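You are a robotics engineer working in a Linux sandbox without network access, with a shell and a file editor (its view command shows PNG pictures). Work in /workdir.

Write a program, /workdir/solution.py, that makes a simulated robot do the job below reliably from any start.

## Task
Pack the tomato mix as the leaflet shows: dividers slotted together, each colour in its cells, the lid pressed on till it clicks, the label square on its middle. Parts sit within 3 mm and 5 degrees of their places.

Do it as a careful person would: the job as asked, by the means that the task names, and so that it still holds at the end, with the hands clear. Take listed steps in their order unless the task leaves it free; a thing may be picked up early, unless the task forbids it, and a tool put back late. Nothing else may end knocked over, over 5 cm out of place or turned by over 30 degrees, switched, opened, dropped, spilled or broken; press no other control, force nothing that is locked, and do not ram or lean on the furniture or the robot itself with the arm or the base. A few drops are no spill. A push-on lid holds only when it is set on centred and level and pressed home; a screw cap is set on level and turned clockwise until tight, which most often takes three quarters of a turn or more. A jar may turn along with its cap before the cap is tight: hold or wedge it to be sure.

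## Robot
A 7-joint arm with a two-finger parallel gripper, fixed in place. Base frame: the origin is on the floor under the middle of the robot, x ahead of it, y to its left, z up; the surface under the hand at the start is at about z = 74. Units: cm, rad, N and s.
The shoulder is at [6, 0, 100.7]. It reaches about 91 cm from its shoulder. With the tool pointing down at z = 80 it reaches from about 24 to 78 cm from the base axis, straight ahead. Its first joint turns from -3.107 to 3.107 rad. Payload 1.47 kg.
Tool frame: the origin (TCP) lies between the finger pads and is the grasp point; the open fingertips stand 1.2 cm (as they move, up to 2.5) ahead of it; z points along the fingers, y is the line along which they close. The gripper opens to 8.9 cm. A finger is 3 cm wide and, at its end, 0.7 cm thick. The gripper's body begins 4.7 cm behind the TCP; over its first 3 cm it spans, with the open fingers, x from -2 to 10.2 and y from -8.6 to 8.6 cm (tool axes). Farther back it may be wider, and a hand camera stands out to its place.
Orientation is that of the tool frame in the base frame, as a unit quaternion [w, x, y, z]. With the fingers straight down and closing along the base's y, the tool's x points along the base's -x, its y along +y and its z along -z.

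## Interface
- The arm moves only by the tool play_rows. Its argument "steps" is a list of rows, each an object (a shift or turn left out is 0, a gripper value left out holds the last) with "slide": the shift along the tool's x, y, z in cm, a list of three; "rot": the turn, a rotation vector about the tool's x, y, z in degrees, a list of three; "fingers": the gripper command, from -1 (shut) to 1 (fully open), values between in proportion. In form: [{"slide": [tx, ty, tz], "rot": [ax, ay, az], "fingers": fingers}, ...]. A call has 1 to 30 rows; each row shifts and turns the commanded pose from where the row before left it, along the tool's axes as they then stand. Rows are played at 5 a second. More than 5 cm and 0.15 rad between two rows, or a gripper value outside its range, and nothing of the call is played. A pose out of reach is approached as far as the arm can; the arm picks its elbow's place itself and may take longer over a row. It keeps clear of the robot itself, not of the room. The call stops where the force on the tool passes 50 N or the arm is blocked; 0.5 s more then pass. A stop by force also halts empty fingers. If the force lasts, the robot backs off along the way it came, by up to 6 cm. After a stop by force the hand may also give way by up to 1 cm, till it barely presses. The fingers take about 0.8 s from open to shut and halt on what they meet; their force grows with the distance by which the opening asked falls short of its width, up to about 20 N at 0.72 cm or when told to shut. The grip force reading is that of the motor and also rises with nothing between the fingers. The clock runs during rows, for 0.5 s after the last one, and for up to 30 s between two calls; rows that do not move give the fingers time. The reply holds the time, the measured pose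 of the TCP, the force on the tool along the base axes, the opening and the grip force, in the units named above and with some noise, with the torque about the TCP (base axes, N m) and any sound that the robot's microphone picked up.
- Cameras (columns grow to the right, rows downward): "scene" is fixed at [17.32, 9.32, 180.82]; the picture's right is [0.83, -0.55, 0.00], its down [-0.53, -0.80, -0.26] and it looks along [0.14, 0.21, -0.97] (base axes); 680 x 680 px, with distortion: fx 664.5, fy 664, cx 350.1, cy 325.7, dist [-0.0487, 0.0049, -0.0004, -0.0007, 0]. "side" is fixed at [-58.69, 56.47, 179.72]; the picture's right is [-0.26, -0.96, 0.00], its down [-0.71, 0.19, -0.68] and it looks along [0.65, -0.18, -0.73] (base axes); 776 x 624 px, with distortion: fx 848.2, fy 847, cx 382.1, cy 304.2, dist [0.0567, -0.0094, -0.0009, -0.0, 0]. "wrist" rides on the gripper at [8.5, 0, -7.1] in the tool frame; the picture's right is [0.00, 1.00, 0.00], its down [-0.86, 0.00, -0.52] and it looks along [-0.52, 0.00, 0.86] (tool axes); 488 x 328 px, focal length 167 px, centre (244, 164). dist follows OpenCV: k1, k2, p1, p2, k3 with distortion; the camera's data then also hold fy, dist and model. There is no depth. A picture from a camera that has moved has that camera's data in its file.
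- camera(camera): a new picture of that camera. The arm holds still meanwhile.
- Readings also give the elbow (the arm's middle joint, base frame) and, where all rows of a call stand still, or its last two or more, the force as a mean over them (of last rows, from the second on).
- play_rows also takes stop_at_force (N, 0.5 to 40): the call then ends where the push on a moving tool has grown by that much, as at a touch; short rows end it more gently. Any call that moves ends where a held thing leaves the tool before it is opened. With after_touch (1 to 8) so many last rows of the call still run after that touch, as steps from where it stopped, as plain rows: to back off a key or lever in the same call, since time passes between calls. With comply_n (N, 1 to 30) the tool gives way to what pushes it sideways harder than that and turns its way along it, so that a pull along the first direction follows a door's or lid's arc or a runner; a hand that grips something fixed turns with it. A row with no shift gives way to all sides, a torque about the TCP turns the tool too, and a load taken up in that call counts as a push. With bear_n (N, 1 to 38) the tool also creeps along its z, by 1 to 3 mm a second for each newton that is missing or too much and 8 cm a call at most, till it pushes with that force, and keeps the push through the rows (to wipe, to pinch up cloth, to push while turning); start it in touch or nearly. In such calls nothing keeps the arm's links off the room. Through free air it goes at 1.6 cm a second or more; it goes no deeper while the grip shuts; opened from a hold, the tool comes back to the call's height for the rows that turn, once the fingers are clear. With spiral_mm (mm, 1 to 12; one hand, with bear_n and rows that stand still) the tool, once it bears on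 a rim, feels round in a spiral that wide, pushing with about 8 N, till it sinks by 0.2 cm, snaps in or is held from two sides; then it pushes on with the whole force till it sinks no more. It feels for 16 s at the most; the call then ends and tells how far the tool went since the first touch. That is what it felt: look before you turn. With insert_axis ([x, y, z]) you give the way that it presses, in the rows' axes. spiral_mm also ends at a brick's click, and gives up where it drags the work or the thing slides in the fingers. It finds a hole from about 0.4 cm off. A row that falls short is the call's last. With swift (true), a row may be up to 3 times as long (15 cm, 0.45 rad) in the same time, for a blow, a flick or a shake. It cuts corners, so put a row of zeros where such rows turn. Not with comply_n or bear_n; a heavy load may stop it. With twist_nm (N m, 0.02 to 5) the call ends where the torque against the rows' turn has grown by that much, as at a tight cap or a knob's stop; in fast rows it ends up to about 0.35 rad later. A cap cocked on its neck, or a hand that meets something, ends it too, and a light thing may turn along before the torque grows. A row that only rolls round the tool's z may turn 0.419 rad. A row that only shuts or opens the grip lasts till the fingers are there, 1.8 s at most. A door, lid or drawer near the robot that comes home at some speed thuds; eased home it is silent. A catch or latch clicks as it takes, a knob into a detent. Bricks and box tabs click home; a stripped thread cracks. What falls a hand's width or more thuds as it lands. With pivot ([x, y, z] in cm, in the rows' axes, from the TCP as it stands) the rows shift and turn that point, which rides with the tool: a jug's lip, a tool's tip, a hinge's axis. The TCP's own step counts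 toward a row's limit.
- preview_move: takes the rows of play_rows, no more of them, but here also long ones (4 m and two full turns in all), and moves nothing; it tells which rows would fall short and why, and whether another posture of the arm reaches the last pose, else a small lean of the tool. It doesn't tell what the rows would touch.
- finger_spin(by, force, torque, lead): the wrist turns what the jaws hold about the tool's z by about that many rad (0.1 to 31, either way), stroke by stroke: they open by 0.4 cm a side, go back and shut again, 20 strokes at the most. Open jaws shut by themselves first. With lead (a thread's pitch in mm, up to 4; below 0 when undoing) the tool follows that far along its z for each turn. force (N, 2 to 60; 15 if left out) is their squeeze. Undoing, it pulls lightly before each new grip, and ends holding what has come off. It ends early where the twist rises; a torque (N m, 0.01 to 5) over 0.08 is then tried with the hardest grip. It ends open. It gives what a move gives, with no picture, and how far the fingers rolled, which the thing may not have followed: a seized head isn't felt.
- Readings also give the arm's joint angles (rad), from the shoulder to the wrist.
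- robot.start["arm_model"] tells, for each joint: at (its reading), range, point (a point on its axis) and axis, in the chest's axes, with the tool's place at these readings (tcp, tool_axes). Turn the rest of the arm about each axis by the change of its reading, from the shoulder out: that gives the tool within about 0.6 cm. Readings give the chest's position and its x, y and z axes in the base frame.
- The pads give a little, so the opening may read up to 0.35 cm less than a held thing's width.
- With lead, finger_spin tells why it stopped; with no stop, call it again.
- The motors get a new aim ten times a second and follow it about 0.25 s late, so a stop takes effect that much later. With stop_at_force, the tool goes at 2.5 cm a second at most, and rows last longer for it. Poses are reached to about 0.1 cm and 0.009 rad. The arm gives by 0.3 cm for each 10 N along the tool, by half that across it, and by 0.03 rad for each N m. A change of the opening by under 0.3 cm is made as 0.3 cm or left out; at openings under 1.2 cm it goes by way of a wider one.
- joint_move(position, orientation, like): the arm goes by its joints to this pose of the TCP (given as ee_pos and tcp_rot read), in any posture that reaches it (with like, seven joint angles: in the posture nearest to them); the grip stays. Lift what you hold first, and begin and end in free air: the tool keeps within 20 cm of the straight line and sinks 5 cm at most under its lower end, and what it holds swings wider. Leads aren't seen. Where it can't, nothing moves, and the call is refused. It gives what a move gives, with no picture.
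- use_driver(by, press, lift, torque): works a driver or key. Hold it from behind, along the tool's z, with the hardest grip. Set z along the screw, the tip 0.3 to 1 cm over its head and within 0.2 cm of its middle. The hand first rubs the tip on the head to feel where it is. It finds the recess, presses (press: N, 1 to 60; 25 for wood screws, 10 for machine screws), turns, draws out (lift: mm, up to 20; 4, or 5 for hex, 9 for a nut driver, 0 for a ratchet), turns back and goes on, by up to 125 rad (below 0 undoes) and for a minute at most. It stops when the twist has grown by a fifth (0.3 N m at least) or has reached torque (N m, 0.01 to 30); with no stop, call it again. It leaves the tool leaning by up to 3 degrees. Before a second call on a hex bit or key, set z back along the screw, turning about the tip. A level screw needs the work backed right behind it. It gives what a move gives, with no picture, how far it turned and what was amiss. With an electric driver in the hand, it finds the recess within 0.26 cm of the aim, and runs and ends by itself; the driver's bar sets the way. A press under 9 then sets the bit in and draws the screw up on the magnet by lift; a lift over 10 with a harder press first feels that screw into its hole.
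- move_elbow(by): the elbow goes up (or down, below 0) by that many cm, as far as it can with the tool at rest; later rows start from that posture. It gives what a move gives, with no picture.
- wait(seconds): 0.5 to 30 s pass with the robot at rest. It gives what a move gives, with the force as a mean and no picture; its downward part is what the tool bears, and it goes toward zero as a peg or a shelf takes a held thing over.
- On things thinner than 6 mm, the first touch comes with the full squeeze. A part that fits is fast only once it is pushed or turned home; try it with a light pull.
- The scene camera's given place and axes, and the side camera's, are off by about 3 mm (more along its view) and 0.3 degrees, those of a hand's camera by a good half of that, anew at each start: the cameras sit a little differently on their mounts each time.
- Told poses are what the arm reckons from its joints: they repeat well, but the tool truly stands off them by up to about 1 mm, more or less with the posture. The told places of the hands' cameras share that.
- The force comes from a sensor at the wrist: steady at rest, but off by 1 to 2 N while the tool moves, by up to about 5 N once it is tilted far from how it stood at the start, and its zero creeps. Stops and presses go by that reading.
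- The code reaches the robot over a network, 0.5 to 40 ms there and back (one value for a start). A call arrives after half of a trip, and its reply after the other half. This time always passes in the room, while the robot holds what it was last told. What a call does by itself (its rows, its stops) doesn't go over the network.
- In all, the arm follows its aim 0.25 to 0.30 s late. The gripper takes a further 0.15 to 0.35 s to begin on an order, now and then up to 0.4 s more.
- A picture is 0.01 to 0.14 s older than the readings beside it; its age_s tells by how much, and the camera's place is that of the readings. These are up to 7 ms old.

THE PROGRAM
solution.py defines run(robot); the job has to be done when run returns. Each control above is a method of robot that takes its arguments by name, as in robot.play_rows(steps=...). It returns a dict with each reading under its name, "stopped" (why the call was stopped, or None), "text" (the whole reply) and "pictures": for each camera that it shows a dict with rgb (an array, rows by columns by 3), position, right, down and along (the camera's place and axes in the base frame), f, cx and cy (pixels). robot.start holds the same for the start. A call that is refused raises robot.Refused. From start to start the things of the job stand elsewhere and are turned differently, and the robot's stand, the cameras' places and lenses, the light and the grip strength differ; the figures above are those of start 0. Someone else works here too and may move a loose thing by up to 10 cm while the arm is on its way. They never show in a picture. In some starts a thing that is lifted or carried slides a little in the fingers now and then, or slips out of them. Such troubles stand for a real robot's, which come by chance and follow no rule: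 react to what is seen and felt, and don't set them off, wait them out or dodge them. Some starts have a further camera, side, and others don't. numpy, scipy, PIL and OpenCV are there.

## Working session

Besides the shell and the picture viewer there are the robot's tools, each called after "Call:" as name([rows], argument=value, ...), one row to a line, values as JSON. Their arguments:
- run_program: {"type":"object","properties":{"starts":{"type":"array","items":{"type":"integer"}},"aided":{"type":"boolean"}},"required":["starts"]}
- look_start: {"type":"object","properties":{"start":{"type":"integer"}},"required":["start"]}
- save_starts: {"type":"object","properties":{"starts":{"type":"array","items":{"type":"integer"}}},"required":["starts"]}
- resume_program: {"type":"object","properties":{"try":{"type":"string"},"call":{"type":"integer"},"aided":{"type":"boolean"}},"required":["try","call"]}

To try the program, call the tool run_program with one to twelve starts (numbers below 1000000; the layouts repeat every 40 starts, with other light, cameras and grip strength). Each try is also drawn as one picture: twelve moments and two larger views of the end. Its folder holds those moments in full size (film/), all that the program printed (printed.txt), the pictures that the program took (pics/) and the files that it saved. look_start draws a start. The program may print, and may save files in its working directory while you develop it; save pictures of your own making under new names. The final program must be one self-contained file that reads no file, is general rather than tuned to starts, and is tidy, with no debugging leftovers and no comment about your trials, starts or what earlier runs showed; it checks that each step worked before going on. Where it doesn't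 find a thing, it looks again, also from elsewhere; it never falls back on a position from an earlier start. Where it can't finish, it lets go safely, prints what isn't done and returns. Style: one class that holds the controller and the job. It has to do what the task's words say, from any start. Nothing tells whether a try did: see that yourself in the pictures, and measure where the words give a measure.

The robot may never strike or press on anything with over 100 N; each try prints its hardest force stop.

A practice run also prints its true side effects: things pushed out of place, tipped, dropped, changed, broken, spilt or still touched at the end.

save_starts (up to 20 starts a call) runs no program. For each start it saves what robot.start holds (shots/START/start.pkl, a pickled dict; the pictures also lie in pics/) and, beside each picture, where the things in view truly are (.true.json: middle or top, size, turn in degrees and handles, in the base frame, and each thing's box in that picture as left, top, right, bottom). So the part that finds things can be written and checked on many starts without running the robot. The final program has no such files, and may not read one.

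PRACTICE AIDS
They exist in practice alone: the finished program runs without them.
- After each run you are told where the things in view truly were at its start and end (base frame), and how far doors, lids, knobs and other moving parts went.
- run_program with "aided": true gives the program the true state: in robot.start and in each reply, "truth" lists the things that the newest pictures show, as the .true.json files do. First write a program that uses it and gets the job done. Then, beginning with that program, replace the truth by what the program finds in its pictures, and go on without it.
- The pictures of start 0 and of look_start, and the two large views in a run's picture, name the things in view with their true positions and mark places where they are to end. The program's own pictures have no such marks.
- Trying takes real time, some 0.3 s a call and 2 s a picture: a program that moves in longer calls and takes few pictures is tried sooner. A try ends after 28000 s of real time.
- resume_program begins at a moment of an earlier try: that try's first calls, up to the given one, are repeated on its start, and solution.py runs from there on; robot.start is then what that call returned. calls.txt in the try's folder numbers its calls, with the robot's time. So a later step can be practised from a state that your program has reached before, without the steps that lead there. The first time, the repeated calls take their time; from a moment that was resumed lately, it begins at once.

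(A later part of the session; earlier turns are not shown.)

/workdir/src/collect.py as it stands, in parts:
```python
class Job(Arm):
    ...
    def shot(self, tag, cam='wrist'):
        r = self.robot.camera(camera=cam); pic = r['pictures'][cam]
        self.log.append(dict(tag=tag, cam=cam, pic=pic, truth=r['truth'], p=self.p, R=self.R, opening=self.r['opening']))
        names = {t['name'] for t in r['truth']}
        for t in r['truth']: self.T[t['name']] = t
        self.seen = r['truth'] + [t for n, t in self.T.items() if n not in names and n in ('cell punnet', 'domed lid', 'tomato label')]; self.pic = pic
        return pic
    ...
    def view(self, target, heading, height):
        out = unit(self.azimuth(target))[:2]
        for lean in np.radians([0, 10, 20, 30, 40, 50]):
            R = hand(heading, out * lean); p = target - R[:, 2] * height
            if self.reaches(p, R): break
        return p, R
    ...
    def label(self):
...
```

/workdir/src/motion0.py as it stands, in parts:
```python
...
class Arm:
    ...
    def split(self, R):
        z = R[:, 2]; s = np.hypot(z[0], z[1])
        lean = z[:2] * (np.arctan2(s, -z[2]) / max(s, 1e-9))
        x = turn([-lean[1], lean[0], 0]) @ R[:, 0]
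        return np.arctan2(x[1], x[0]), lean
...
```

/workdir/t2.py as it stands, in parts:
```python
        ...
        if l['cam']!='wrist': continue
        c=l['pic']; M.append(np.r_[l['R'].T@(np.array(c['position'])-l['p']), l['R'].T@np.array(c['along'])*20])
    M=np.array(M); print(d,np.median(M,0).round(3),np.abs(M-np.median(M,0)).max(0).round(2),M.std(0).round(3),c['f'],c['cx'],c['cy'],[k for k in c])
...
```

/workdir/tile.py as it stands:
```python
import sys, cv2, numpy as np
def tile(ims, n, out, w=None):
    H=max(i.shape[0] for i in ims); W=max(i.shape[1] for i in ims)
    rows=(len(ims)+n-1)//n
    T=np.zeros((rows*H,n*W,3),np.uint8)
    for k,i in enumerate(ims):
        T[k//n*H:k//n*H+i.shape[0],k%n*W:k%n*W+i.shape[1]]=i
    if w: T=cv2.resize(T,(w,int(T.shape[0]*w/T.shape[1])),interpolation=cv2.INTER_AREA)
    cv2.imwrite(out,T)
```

View /workdir/v/a.png

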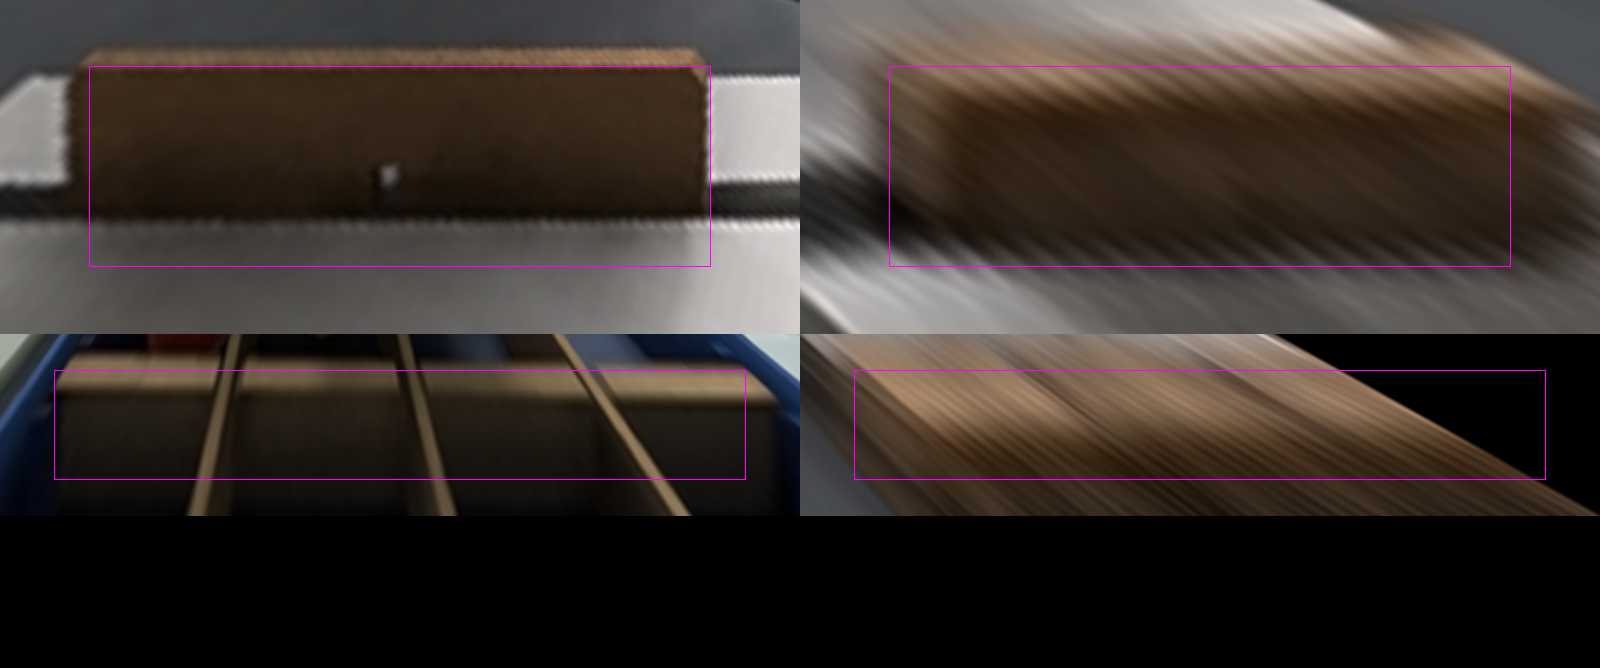

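```bash
cd /workdir; cat > src/a_head.py <<'EOF'
"""Packs the tomato mix: dividers, tomatoes, lid and label. Units: cm, rad, N."""
from itertools import product
from types import SimpleNamespace

import cv2
import numpy as np
from scipy.optimize import minimize
from scipy.spatial.transform import Rotation

UP = np.array([0.0, 0.0, 1.0])

# Heights of the table and of what stands on it.
TABLE = 74.0
RIM = TABLE + 4.6            # the punnet's rim
RACKED = TABLE + 3.6         # top edge of a divider in the rack
SEATED = TABLE + 4.0         # top edge of a divider in the punnet
IN_TRAY = TABLE + 2.0        # middle of a tomato in the tray
IN_CELL = TABLE + 2.6        # middle of a tomato in its cell
CLOSED = TABLE + 6.0         # top of the lid once it has clicked
DISPENSED = TABLE + 7.05     # the label on its dispenser

# Sizes of the parts.
PUNNET = (19.8, 10.0, 4.0)
LID = (20.5, 10.8, 2.1)
SKIRT = 0.7                  # height of the lid's outer wall
BOSS = 5.2                   # width of the lid's raised middle
LONG, SHORT, DIVIDER_HEIGHT = 19.0, 9.3, 3.0
PITCH = 4.8                  # from cell to cell
TOMATO = 1.7                 # radius
HINGE = 0.7                  # from the label's middle to where its held part bends

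# The leaflet's plan as the robot sees it: front row, then back row, from left to right.
PLAN = ('red', 'yellow', 'green', 'orange', 'green', 'orange', 'red', 'yellow')


def unit(heading):
    return np.array([np.cos(heading), np.sin(heading), 0.0])


def wrap(angle, period=2 * np.pi):
    return (angle + period / 2) % period - period / 2


def turn(vector):
    return cv2.Rodrigues(np.asarray(vector, float))[0]


def turn_of(matrix):
    return Rotation.from_matrix(matrix).as_rotvec()


def at_height(point, z):
    return np.array([point[0], point[1], z], float)


def hand(heading, lean=(0.0, 0.0)):
    """Tool axes: fingers down, camera toward heading, then tipped toward the level vector lean."""
    x = unit(heading)
    return turn([lean[1], -lean[0], 0]) @ np.column_stack([x, np.cross(-UP, x), -UP])


def corners(xs, ys, zs):
    return np.array(list(product(xs, ys, zs)), float)


class Packer:
    """The controller and the job."""
EOF
cat > src/c_eyes.py <<'EOF'

    # ---------------------------------------------------------------- pictures

    def prepare(self, shot, camera, width):
        """A picture in units of the table's brightness, with its corrected camera."""
        origin = np.array(shot['position'], float)
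        axes = np.array([shot['right'], shot['down'], shot['along']], float)
        pic = SimpleNamespace(
            rgb=shot['rgb'].astype(np.float32), origin=origin, axes=axes,
            focal=np.array([shot['f'], shot.get('fy', shot['f'])]),
            middle=np.array([shot['cx'], shot['cy']]), dist=shot.get('dist'),
            free=np.ones(shot['rgb'].shape[:2], np.uint8))
        if camera == 'wrist':
            pic.R = axes.T @ self.mount_axes
            pic.p = origin - pic.R @ self.mount
            pic.origin = origin + pic.R @ self.mount_error[:3]
            pic.axes = axes @ pic.R @ turn(-self.mount_error[3:]) @ pic.R.T
            self.mask_fingers(pic, width)
        if camera not in self.gains:
            self.gains[camera] = self.table_colour(pic)
        pic.rgb /= self.gains[camera]
        return pic

    def mask_fingers(self, pic, width):
        tip, half = self.tip(width), width / 2
        parts = [corners((-1.3, 1.3), (half - 0.1, half + 0.8), (tip - 2.2, tip + 0.1)),
                 corners((-1.5, 1.5), (half - 0.1, half + 1.4), (tip - 4.6, tip - 1.9)),
                 np.r_[corners((-1.9, 1.9), (half - 0.1, half + 1.9), (tip - 3.9,)),
                       corners((-1.9, 1.9), (0.4, half + 5.5), (-5.5,))]]
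        for part, side in product(parts, (1, -1)):
            uv = self.project(pic, pic.p + (part * [1, side, 1]) @ pic.R.T)
            cv2.fillConvexPoly(pic.free, cv2.convexHull(np.int32(np.round(uv))), 0)
        pic.free[int(self.project(pic, pic.p + pic.R @ [3.0, 0, -4.7])[0, 1]):] = 0

    def table_colour(self, pic):
        """The bare table, which is a slightly bluish grey, sets the white balance."""
        rgb, seen = self.ortho(pic, at_height(self.centre, TABLE), 0.0, (30, 30), 0.5)
        pixels = rgb[seen]
        level = pixels.mean(1)
        low, high = np.percentile(level, (15, 45))
        return np.float32(np.median(pixels[(level >= low) & (level <= high)], 0) / [0.95, 1.0, 1.04])

    @staticmethod
    def project(pic, points):
        local = (np.reshape(points, (-1, 3)) - pic.origin) @ pic.axes.T
        xy = local[:, :2] / np.maximum(local[:, 2:], 0.1)
        if pic.dist is not None:
            k1, k2, p1, p2, k3 = pic.dist
            x, y = np.clip(xy, -1.5, 1.5).T
            rr = x * x + y * y
            radial = 1 + rr * (k1 + rr * (k2 + rr * k3))
            xy = np.column_stack([x * radial + 2 * p1 * x * y + p2 * (rr + 2 * x * x),
                                  y * radial + 2 * p2 * x * y + p1 * (rr + 2 * y * y)])
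        return xy * pic.focal + pic.middle

    @staticmethod
    def sample(pic, uv):
        """Colours at a grid of pixel places, and which of them are in plain view."""
        uv = np.float32(uv)
        return (cv2.remap(pic.rgb, uv, None, cv2.INTER_LINEAR, borderMode=cv2.BORDER_REPLICATE),
                cv2.remap(pic.free, uv, None, cv2.INTER_NEAREST) > 0)

    def ortho(self, pic, centre, heading, half, res):
        """The level plane round centre as seen from above; its columns run along heading."""
        u, v = (np.arange(-round(h / res), round(h / res) + 1) * res for h in half)
        points = centre + u[None, :, None] * unit(heading) + v[:, None, None] * unit(heading + np.pi / 2)
        return self.sample(pic, self.project(pic, points).reshape(len(v), len(u), 2))

    def sweep(self, pic, centre, radius, margin, res, headings, features, score):
        """The best (score, place, heading) of a pattern within radius of centre."""
        layers = np.float32(features(*self.ortho(pic, centre, 0.0, (radius + margin,) * 2, res)))
        n = len(layers) // 2
        rows, cols = np.mgrid[-n:n + 1, -n:n + 1]
        outside = np.hypot(rows, cols) * res > radius
        best = (-np.inf, centre, 0.0)
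        for heading in headings:
            matrix = cv2.getRotationMatrix2D((n, n), np.degrees(heading), 1)
            turned = cv2.warpAffine(layers, matrix, (2 * n + 1,) * 2)

            def box(layer, du, dv, u=0.0, v=0.0):
                size = tuple(2 * int(d / res / 2) + 1 for d in (du, dv))
                return np.roll(cv2.blur(layer, size), (-round(v / res), -round(u / res)), (0, 1))

            scores = score(turned, box)
            scores[outside] = -np.inf
            i, j = np.unravel_index(np.argmax(scores), scores.shape)
            if scores[i, j] > best[0]:
                shift = (j - n) * unit(heading) + (i - n) * unit(heading + np.pi / 2)
                best = (scores[i, j], centre + shift * res, heading)
        return best

    def fit_outline(self, pics, shape, x, spread, channel, contrast, use=None, reaches=(6, 3, 2)):
        """Fits the outline of the convex body shape(x, pic) to the edges at which channel rises
        toward its inside. Returns x and the share of the outline that was found."""
        start = x = np.array(x, float)
        spread = np.array(spread, float)
        share = 0.0
        for reach in reaches:
            marks = [self.edge_marks(pic, shape(x, pic), channel, reach, use) for pic in pics]
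            weight = np.concatenate([np.clip(m.strength / contrast, 0, 1) ** 2 for m in marks])
            if len(weight) < 8:
                return x, 0.0

            def misses(x):
                return np.concatenate([
                    np.sum((self.project(pic, m.mix @ shape(x, pic)) - m.found) * m.normal, 1)
                    for pic, m in zip(pics, marks)])

            for scale in (reach / 2, reach / 3, reach / 4, reach / 4):
                miss = misses(x)
                slope = np.column_stack([(misses(x + d) - miss) / 0.01 for d in np.diag(spread * 0.01)])
                w = weight / (1 + (miss / scale) ** 2) ** 2
                step = np.linalg.solve(slope.T @ (slope * w[:, None]) + np.eye(len(x)),
                                       slope.T @ (w * miss) + (x - start) / spread)
                x = x - step * spread
            share = np.mean((np.abs(misses(x)) < 1.0) & (weight > 0.25))
        return x, share

    def edge_marks(self, pic, vertices, channel, reach, use):
        """Points along a convex body's outline, each with the nearest edge across it."""
        uv = self.project(pic, vertices)
        hull = cv2.convexHull(np.float32(uv), returnPoints=False).ravel()
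        mix, normal = [np.zeros((0, len(uv)))], [np.zeros((0, 2))]
        for a, b in zip(hull, np.roll(hull, -1)):
            along = uv[b] - uv[a]
            length = np.linalg.norm(along)
            if length < 1 or (use is not None and not (use[a] and use[b])):
                continue
            count = int(np.clip(length / 3, 1, 80))
            t = (np.arange(count) + 0.5) / count
            mix.append(np.outer(1 - t, np.eye(len(uv))[a]) + np.outer(t, np.eye(len(uv))[b]))
            across = np.array([-along[1], along[0]]) / length
            normal.append(np.tile(across * np.sign(across @ (uv.mean(0) - uv[a])), (count, 1)))
        mix, normal = np.concatenate(mix), np.concatenate(normal)
        if not len(mix):
            return SimpleNamespace(mix=mix, normal=normal, found=normal, strength=np.zeros(0))
        steps = np.arange(-reach - 1.5, reach + 1.6, 0.5)
        points = self.project(pic, mix @ vertices)
        grid = points[:, None] + normal[:, None] * steps[:, None]
        views = [self.sample(pic, grid + k * normal[:, None, ::-1] * [1, -1]) for k in (-1, 0, 1)]
        profile = channel(np.mean([rgb for rgb, _ in views], 0))
        rise, steps = profile[:, 4:] - profile[:, :-4], steps[2:-2]
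        k = 1 + np.argmax((rise * np.exp(-0.5 * (steps / reach) ** 2))[:, 1:-1], 1)
        before, peak, after = (rise[np.arange(len(k)), k + d] for d in (-1, 0, 1))
        fine = np.clip((after - before) / np.maximum(2 * (2 * peak - before - after), 1e-6), -1, 1)
        found = points + normal * (steps[k] + 0.5 * fine)[:, None]
        seen = views[1][1].all(1)
        return SimpleNamespace(mix=mix[seen], normal=normal[seen], found=found[seen], strength=peak[seen])

    # ---------------------------------------------------------------- finding the parts

    @staticmethod
    def blue(rgb):
        return rgb[..., 2] - rgb[..., 0]

    @staticmethod
    def tint(rgb):
        """Red against blue whatever the shade: above 0 for card, below 0 for the punnet."""
        return (rgb[..., 0] - rgb[..., 2]) / (rgb[..., 0] + rgb[..., 2] + 0.1)

    @staticmethod
    def placed(vertices, x, z):
        return vertices @ turn(UP * x[2]).T + [x[0], x[1], z]

    def spot_punnet(self, pic, near, radius):
        def features(rgb, seen):
            return np.dstack([(self.tint(rgb) < -0.2) & seen, (rgb.min(2) > 1.3) & seen])

        def score(layers, box):
            blue, white = cv2.split(layers)
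            ring = (box(white, 24, 14) * 336 - box(white, 20, 10) * 200) / 136
            return 2 * box(blue, 20, 10) - box(blue, 24, 14) * 1.68 + 0.5 * box(blue, 18, 8) + 0.5 * ring

        value, place, heading = self.sweep(pic, at_height(near, RIM - 1.5), radius, 13, 0.4,
                                           np.radians(np.arange(0, 180, 5)), features, score)
        return (at_height(place, RIM), heading) if value > 0.8 else None

    def fit_punnet(self, pics, place, heading, calibrate=False, reaches=(6, 3, 2)):
        """The rim's (x, y, heading); with calibrate also the wrist camera's error on its mount."""
        body = corners((-PUNNET[0] / 2, PUNNET[0] / 2), (-PUNNET[1] / 2, PUNNET[1] / 2), (0, -PUNNET[2]))

        def shape(x, pic):
            vertices = self.placed(body, x, RIM)
            if calibrate:
                local = (vertices - pic.origin) @ pic.R - x[3:6]
                vertices = pic.origin + local @ turn(x[6:]) @ pic.R.T
            return vertices

        extra = ([0.17] * 3 + [0.003] * 3) * calibrate
        return self.fit_outline(pics, shape, [*place[:2], heading] + [0] * len(extra),
                                [1, 1, 0.1] + extra, self.blue, 0.3, body[:, 2] == 0, reaches)

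    def spot_divider(self, pic, near, radius, length, z, headings=None):
        """Place and heading of the bright top edge of a divider of that length at height z."""
        def features(rgb, seen):
            card = (rgb[..., 1] > 0.55 * rgb[..., 0]) & (self.tint(rgb) < 0.45)
            return np.clip(-self.blue(rgb), 0, 0.6) * np.where(card, 1, 0.3) * seen

        def score(warm, box):
            thirds = [box(warm, length / 3, 0.3, u=k * length / 3) for k in (-1, 0, 1)]
            flanks = np.maximum(box(warm, length, 0.5, v=1.6), box(warm, length, 0.5, v=-1.6))
            beside = (box(warm, length, 0.2, v=0.6) + box(warm, length, 0.2, v=-0.6)) / 2
            beyond = sum(box(warm, 2, 0.3, u=k * (length / 2 + 1.2)) for k in (-1, 1))
            return (np.mean(thirds, 0) + np.min(thirds, 0)) / 2 - 0.6 * (flanks + beyond) - 0.3 * beside

        if headings is None:
            headings = np.radians(np.arange(0, 180, 2.5 if length == LONG else 4))
        value, place, heading = self.sweep(pic, at_height(near, z), radius, length / 2 + 2.5,
                                           0.15 if radius < 15 else 0.2, headings, features, score)
        return (place, heading, value) if value > 0.08 else None

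    def fit_divider(self, pic, place, heading, length):
        """The exact middle and heading of a divider's top edge, seen from straight above it."""
        res = 0.04
        for half in (0.6, 0.35):
            rgb, seen = self.ortho(pic, place, heading, (length / 2 + 1.2, half), res)
            warm = np.clip(-self.blue(rgb), 0, None)
            v, u = ((np.arange(n) - n // 2) * res for n in warm.shape)
            ridge = np.clip(warm - 0.5 * warm.max(0), 0, None) + 1e-6
            good = (np.abs(u) < length / 2 - 0.6) & seen[np.abs(v) < 0.2].all(0) & (warm.max(0) > 0.25)
            if good.sum() * res < 0.5 * length:
                return None
            slope, offset = np.polyfit(u[good], (v @ ridge / ridge.sum(0))[good], 1)
            place, heading = place + offset * unit(heading + np.pi / 2), heading + slope
        ends = [self.card_end(pic, place, k * unit(heading), length / 2, 1.0) for k in (1, -1)]
        if None in ends or abs(sum(ends) - length + 0.2) > 0.5:
            return None
        return place + unit(heading) * (ends[0] - ends[1]) / 2, heading

    def card_end(self, pic, start, way, expected, reach):
        """How far from start along way the line of a divider ends in the picture."""
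        s = expected + np.arange(-reach - 0.5, reach + 0.5, 0.02)
        side = np.cross(way, UP)
        points = start + s[None, :, None] * way + np.array([-0.05, 0, 0.05])[:, None, None] * side
        rgb, seen = self.sample(pic, self.project(pic, points).reshape(3, -1, 2))
        tint = np.clip(self.tint(rgb.mean(0)), 0, 0.25)
        drop = np.convolve(tint, np.r_[-np.ones(12), np.ones(12)] / 12, 'same')
        drop[:25] = drop[-25:] = 0
        k = int(np.argmax(drop))
        if drop[k] < 0.08 or not seen[1, k - 10:k + 10].all():
            return None
        near = np.clip(drop[k - 12:k + 13] - 0.6 * drop[k], 0, None)
        return float(s[k - 12:k + 13] @ near / near.sum())

    @staticmethod
    def colour_of(rgb):
        red, green, blue = rgb
        hue = (green - blue) / max(red - blue, 0.05)
        return 'red' if hue < 0.16 else 'orange' if hue < 0.58 else 'yellow' if hue < 1.12 else 'green'

    def spot_tomatoes(self, pic, near, radius, z):
        """(place, colour) of each round, vivid thing of a tomato's size."""
        res = 0.15
        rgb, seen = self.ortho(pic, at_height(near, z), 0.0, (radius + 3,) * 2, res)
        top = rgb[..., :2].max(2)
        vivid = np.uint8((top - rgb[..., 2] > 0.45 * top) & (top - rgb[..., 2] > 0.4) & seen)
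        outlines = cv2.findContours(vivid, cv2.RETR_EXTERNAL, cv2.CHAIN_APPROX_SIMPLE)[0]
        depth = cv2.distanceTransform(cv2.drawContours(vivid.copy(), outlines, -1, 1, -1), cv2.DIST_L2, 5) * res
        rows, cols = (np.mgrid[:len(top), :len(top)] - len(top) // 2) * res
        found = []
        while depth.max() > 1.2:
            k = np.unravel_index(np.argmax(cv2.blur(depth, (5, 5))), depth.shape)
            distance = np.hypot(rows - rows[k], cols - cols[k])
            core = (depth > depth[k] - 0.5) & (distance < 2)
            if depth[k] < 2.1 and vivid[(distance > 2.5) & (distance < 3)].mean() < 0.4:
                place = at_height(near, z) + [cols[core].mean(), rows[core].mean(), 0]
                found.append((place, self.colour_of(np.median(rgb[(distance < 1.1) & (vivid > 0)], 0))))
            depth[distance < max(2.4, depth[k] + 1)] = 0
        return found

    def fit_tomato(self, pic, place, axes=None):
        """A tomato's exact middle: in a level plane, or along the given pair of directions."""
        axes = np.eye(3)[:2] if axes is None else np.array(axes)
        angles = np.arange(36) * np.pi / 18

        def shape(x, pic):
            middle = place + x[:2] @ axes
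            sight = middle - pic.origin
            a = np.cross(sight, pic.axes[0])
            b = np.cross(sight, a)
            ring = np.outer(np.cos(angles), a / np.linalg.norm(a)) + np.outer(np.sin(angles), b / np.linalg.norm(b))
            return middle + ring * x[2] / np.sqrt(1 - x[2] ** 2 / (sight @ sight))

        def vivid(rgb):
            top = rgb[..., :2].max(-1)
            return (top - rgb[..., 2]) / (top + 0.6)

        x, share = self.fit_outline([pic], shape, [0, 0, TOMATO], [1, 1, 0.1], vivid, 0.12)
        return place + x[:2] @ axes if share > 0.5 else None

    def spot_lid(self, pic, near, radius, z):
        """The clear lid shows as a rectangle a little brighter than the table round it."""
        def features(rgb, seen):
            level = np.log(np.clip(cv2.GaussianBlur(rgb.mean(2), (0, 0), 0.7), 0.3, 1.9))
            plain = seen & (np.abs(self.tint(cv2.blur(rgb, (3, 3)))) < 0.11)
            return np.dstack([level, plain, plain & (np.abs(level) < 0.35)])

        def score(layers, box):
            level, plain, table = cv2.split(layers)
            sides = []
            for axis, sign in product((0, 1), (1, -1)):
                def moved(layer, cm):
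                    return np.roll(layer, -sign * round(cm / res), 1 - axis)
                step = np.clip(moved(level, -0.45) - moved(level, 0.45), -0.1, 0.15) / 0.15
                step *= moved(table, 0.9) * moved(plain, -0.6)
                size = (0.3, LID[1]) if axis == 0 else (LID[0], 0.3)
                sides.append(moved(box(step, *size), LID[axis] / 2))
            inside = box(np.float32(level > 0.55), 13, 5)
            return (np.mean(sides, 0) + np.sort(sides, 0)[:2].mean(0)) / 2 - 0.5 * inside

        res = 0.25
        value, place, heading = self.sweep(pic, at_height(near, z + 0.4), radius, 13, res,
                                           np.radians(np.arange(0, 180, 4)), features, score)
        return (at_height(place, z), heading, value) if value > 0.4 else None

    def fit_lid(self, pic, place, heading, reaches=(6, 3, 2)):
        """The exact middle of the lid's lower edge, which is level, and its heading."""
        body = corners((-LID[0] / 2, LID[0] / 2), (-LID[1] / 2, LID[1] / 2), (0, SKIRT))
        x, share = self.fit_outline(
            [pic], lambda x, _: self.placed(body, x, place[2]), [*place[:2], heading], [1, 1, 0.1],
            lambda rgb: np.log(np.clip(rgb.mean(-1), 0.3, 1.45)), 0.1, None, reaches)
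        return (at_height(x, place[2]), x[2]) if share > 0.45 else None

    @staticmethod
    def label_print(res):
        """The label's dotted blue band and the white next to it, with the band's middle at v = 0."""
        v, u = np.mgrid[-round(1.0 / res):round(1.0 / res) + 1, -round(2.9 / res):round(2.9 / res) + 1] * res
        rgb = np.zeros(u.shape + (3,), np.float32) + np.float32([0.7, 1.1, 1.7])
        rgb[v > 0.82] = 2.6
        dots = (2.5, 0.6, 0.6), (2.8, 2.3, 0.6), (2.8, 1.4, 0.6), (1.6, 2.2, 0.7)
        for k, colour in enumerate(dots):
            rgb[np.hypot(u - 1.32 * (k - 1.5), v) < 0.55] = colour
        return cv2.GaussianBlur(rgb, (0, 0), max(0.08 / res, 0.6))

    def spot_label(self, pic, near, radius, z, headings):
        """The label's middle and the heading of its long side, by the row of coloured dots."""
        res = 0.2
        pattern = self.label_print(res)

        def score(rgb, _):
            rows, cols = (n // 2 for n in pattern.shape[:2])
            return np.pad(cv2.matchTemplate(rgb, pattern, cv2.TM_CCOEFF_NORMED), ((rows,), (cols,)))

        value, dots, heading = self.sweep(pic, at_height(near, z), radius + 1.2, 3.5, res, headings,
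                                          lambda rgb, seen: rgb, score)
        if value < 0.55:
            return None
        middle = dots + 1.12 * unit(heading + np.pi / 2)
        middle, heading, value = self.match(pic, middle, heading, self.label_print(0.05), 0.05, -1.12)
        return (middle, heading, value) if value > 0.7 else None

    def match(self, pic, place, heading, pattern, res, offset):
        """Moves a level pattern, whose middle lies offset across from place, till it fits best."""
        half = [(n // 2) * res for n in pattern.shape[1::-1]]

        def misfit(x):
            angle = heading + x[2] / 3
            centre = place + [x[0], x[1], 0] + offset * unit(angle + np.pi / 2)
            rgb, seen = self.ortho(pic, centre, angle, half, res)
            if seen.mean() < 0.3:
                return 1.0
            a, b = (c[seen] - c[seen].mean(0) for c in (rgb, pattern))
            return -np.sum(a * b) / np.sqrt(np.sum(a * a) * np.sum(b * b) + 1e-9)

        simplex = np.r_[np.zeros((1, 3)), 0.12 * np.eye(3)]
        best = minimize(misfit, np.zeros(3), method='Nelder-Mead',
                        options={'initial_simplex': simplex, 'xatol': 0.004, 'fatol': 1e-4})
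        return place + [best.x[0], best.x[1], 0], heading + best.x[2] / 3, -best.fun
EOF
cat > off.py <<'EOF'
import sys,glob,pickle,time,numpy as np,cv2
from tile import tile
src=open('src/a_head.py').read()+open('src/c_eyes.py').read()+'''
    @staticmethod
    def tip(w): return np.interp(w, [3.6, 4.5, 5.3, 6.7, 8.9], [2.48, 2.37, 2.28, 1.97, 1.28])
'''
exec(src)
def load(run):
    L=pickle.load(open(sorted(glob.glob(f'runs/{run}*'))[-1]+'/log.pkl','rb'))
    P=Packer(); P.gains={}; P.mount_error=np.zeros(6)
    W=[l for l in L if l['cam']=='wrist']
    P.mount=np.median([l['R'].T@(np.array(l['pic']['position'])-l['p']) for l in W],0)
    P.mount_axes=Rotation.from_matrix([np.array([l['pic'][k] for k in('right','down','along')])@l['R'] for l in W]).mean().as_matrix()
    c=[l for l in L if l['cam']=='scene'][0]['pic']; o,a=np.array(c['position']),np.array(c['along']); P.centre=o+a*(74-o[2])/a[2]
    T={}
    for l in L:
        for t in l['truth']: T.setdefault(t['name'],t)
        l['T']=dict(T); T={**T,**{t['name']:t for t in l['truth']}}; l['T']=T
    return P,L
def pic(P,l): return P.prepare(l['pic'],l['cam'],l['opening'])
def tag(L,t): return [l for l in L if l['tag']==t]
def tru(l,name,near=None):
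    c=[t for t in l['truth'] if t['name']==name] or [l['T'][name]]
    t=min(c,key=lambda t:0 if near is None else np.linalg.norm(np.array(t['centre'][:2])-near[:2]))
    return np.array(t['centre'],float),np.radians(t['yaw'])
def err(f,t,per=np.pi):
    if f is None: return 'None'
    d=(np.r_[f[0][:2],0]-np.r_[t[0][:2],0]); return '(%.2f %.2f %.1f%s)'%(d@unit(t[1]),d@unit(t[1]+np.pi/2),np.degrees(wrap(f[1]-t[1],per)),' v%.2f'%f[2] if len(f)>2 else '')
def calib(P,L):
    pic(P,tag(L,'over')[0]); V=tag(L,'punnet')[:4]; t=tru(V[0],'cell punnet')
    x,sh=P.fit_punnet([pic(P,l) for l in V],t[0]+[.3,.2,0],t[1]+.02,True); P.mount_error=x[3:]; return x,sh,t
EOF
cat > t4.py <<'EOF'
from off import *
ims=[]
for run in ('020_start18','022_start5','022_start8','022_start31','022_start38'):
    P,L=load(run); print(run)
    for l in (tag(L,'over')[0],tag(L,'aside')[0]):
        p=pic(P,l); t0=time.time(); f=P.spot_punnet(p,P.centre,40); C=tru(tag(L,'punnet')[0],'cell punnet'); o=' '+l['cam']+' punnet '+err(f,C)
        psi=C[1]; ex,ey=unit(psi),unit(psi+np.pi/2)
        f=P.spot_lid(p,C[0]+ex*15+ey*15,32,74); o+=' lid '+err(f,tru(l,'domed lid'))
        for n,le in (('long divider',LONG),('short divider',SHORT)):
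            f=P.spot_divider(p,C[0]+ex*28-ey*5,20,le,RACKED); o+=' div '+err(f,f and tru(l,n,f[0]))
        f=P.spot_label(p,C[0]-ex*40+ey*2,22,DISPENSED,psi+np.radians(np.arange(-70,71,7))); o+=' lab '+err(f,tru(l,'tomato label'),7)
        f=P.spot_tomatoes(p,C[0],45,IN_TRAY); o+=' tom '+''.join(sorted(c[0] for _,c in f))+' %.2f'%max(np.linalg.norm(x-tru(l,'cocktail tomato',x)[0]) for x,_ in f)
        print(o,'%.1fs'%(time.time()-t0))
    x,sh,t=calib(P,L); print('  calib',err((x,x[2]),t),x[3:6].round(2),np.degrees(x[6:]).round(2),round(sh,2))
    print('  single',[err((lambda x:(x[0],x[0][2],x[1]))(P.fit_punnet([pic(P,l)],t[0],t[1])),tru(l,'cell punnet')) for l in tag(L,'punnet')+tag(L,'div_over')[:3]+tag(L,'tom_over')[:1]+tag(L,'lid_low')])
for tg in ('punnet','div_near','tom_near'):
    l=tag(L,tg)[0]; p=pic(P,l); i=l['pic']['rgb'][...,::-1].copy(); i[p.free==0,2]+=80; ims.append(i)
tile(ims,3,'v/a.png')
EOF
python3 t4.py
```

```text
020_start18
 wrist punnet (-0.23 -0.09 0.0) lid (-0.07 -0.53 4.0 v0.44) div (-0.43 -0.01 0.5 v0.36) div (-0.35 0.20 0.0 v0.27) lab (-0.49 0.01 -0.3 v0.90) tom ggoorryy 0.59 1.3s
 scene punnet (-0.23 -0.09 0.0) lid (0.01 -0.43 0.0 v1.00) div (-0.23 -0.01 0.5 v0.42) div (-0.21 0.00 0.0 v0.45) lab (0.05 0.02 -0.5 v0.94) tom ggoorryy 0.18 1.3s
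  calib (-0.11 -0.16 0.1) [-0.12  0.1   0.14] [-0.05  0.09 -0.02] 0.99
  single ['(-0.09 -0.16 0.2 v0.99)', '(-0.14 -0.22 -0.0 v1.00)', '(-0.11 -0.18 -0.1 v1.00)', '(-0.11 -0.15 0.1 v0.99)', '(-0.13 -0.15 0.2 v0.92)', '(0.03 -0.22 -0.1 v0.99)', '(-0.10 -0.16 -0.1 v1.00)', '(-0.06 -0.19 0.3 v0.85)']
022_start5
 wrist punnet (-0.39 0.17 0.0) lid (-0.18 0.21 -1.0 v1.00) div (-0.44 0.03 -1.0 v0.30) div (-6.03 4.05 4.0 v0.22) lab (-0.52 -0.01 -0.2 v0.90) tom ggoorryy 0.63 1.3s
 scene punnet (0.01 0.17 0.0) lid (-0.18 -0.04 -1.0 v1.00) div (-0.25 -0.17 -1.0 v0.44) div (-0.10 0.02 0.0 v0.39) lab (0.14 0.18 -0.3 v0.95) tom ggoorryy 0.22 1.3s
  calib (-0.01 0.07 0.0) [-0.07  0.16  0.24] [-0.02 -0.04 -0.02] 0.99
  single ['(-0.02 0.06 0.1 v0.99)', '(-0.01 0.13 -0.1 v1.00)', '(-0.01 0.07 -0.0 v0.99)', '(-0.00 0.06 -0.1 v0.99)', '(-0.02 0.06 0.2 v0.97)', '(0.00 -0.06 -0.1 v0.99)', '(-0.07 0.03 0.1 v1.00)', '(0.04 -0.04 0.5 v0.85)', '(0.01 0.04 -0.0 v0.84)']
022_start8
 wrist punnet (0.28 0.04 0.0) lid (0.15 -0.30 -2.0 v0.50) div (-0.64 -0.17 -1.0 v0.37) div (-0.52 0.11 0.0 v0.40) lab (-0.00 0.68 -0.1 v0.87) tom ggoorryy 0.65 1.3s
 scene punnet (-0.52 -0.36 0.0) lid (0.16 -0.79 2.0 v0.99) div (-0.76 -0.45 1.5 v0.46) div (-0.73 -0.30 0.0 v0.44) lab (-0.57 -0.03 0.2 v0.92) tom ggoorryy 0.68 1.3s
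  calib (0.12 0.04 -0.3) [-0.16  0.06 -0.11] [-0.13 -0.03 -0.01] 0.99
  single ['(0.13 0.03 -0.1 v0.99)', '(0.11 0.02 -0.3 v1.00)', '(0.10 0.07 -0.4 v0.99)', '(0.13 0.05 -0.4 v0.99)', '(0.08 0.05 -0.2 v0.95)', '(0.13 -0.05 -0.1 v1.00)', '(0.09 -0.01 -0.2 v0.99)', '(0.07 0.01 -0.3 v0.90)', '(-0.01 -0.01 -0.2 v0.72)']
022_start31
 wrist punnet (0.33 0.01 0.0) lid (0.35 0.01 2.0 v0.96) div (-0.01 0.30 -0.5 v0.26) div (-0.10 0.26 0.0 v0.21) lab (-0.08 0.00 0.2 v0.91) tom ggoorryy 0.28 1.3s
 scene punnet (-0.87 0.01 0.0) lid (-0.43 0.98 2.0 v0.99) div (-1.21 0.11 -0.5 v0.41) div (-1.23 0.06 0.0 v0.36) lab (-0.76 -0.23 -0.0 v0.94) tom ggoorryy 0.86 1.4s
  calib (0.06 -0.02 0.2) [-0.03 -0.11  0.01] [ 0.09 -0.08  0.02] 0.97
  single ['(0.03 -0.02 0.2 v0.99)', '(-0.04 0.07 0.3 v0.98)', '(0.10 -0.04 0.0 v0.99)', '(0.05 -0.03 0.2 v0.99)', '(0.04 -0.02 0.2 v0.96)', '(0.04 -0.09 0.1 v0.98)', '(-0.02 -0.12 0.0 v1.00)', '(0.06 -0.12 0.2 v0.88)', '(28.20 -3.58 -31.0 v0.00)']
022_start38
 wrist punnet (-0.36 0.09 0.0) lid (-0.40 -0.18 1.0 v1.00) div (-1.05 -0.66 -3.0 v0.34) div (-0.76 -0.48 0.0 v0.34) lab (-0.30 -0.04 0.6 v0.90) tom ggoorryy 0.45 1.3s
 scene punnet (-0.36 0.49 0.0) lid (-0.16 0.58 1.0 v0.97) div (-0.38 0.15 -0.5 v0.48) div (-0.36 0.32 0.0 v0.39) lab (-0.28 0.93 0.2 v0.94) tom ggoorryy 0.92 1.4s
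  calib (0.02 -0.05 0.0) [ 0.16  0.23 -0.13] [-0.06 -0.08 -0.03] 0.99
  single ['(0.02 -0.05 0.1 v0.99)', '(0.03 0.01 0.3 v1.00)', '(0.02 -0.11 0.4 v0.99)', '(0.02 -0.05 -0.0 v0.98)', '(0.02 -0.06 0.0 v0.96)', '(-0.01 -0.09 -0.1 v1.00)', '(-0.01 -0.21 0.0 v1.00)', '(0.06 -0.08 0.1 v0.90)', '(3.91 -18.19 -16.0 v0.00)']
```

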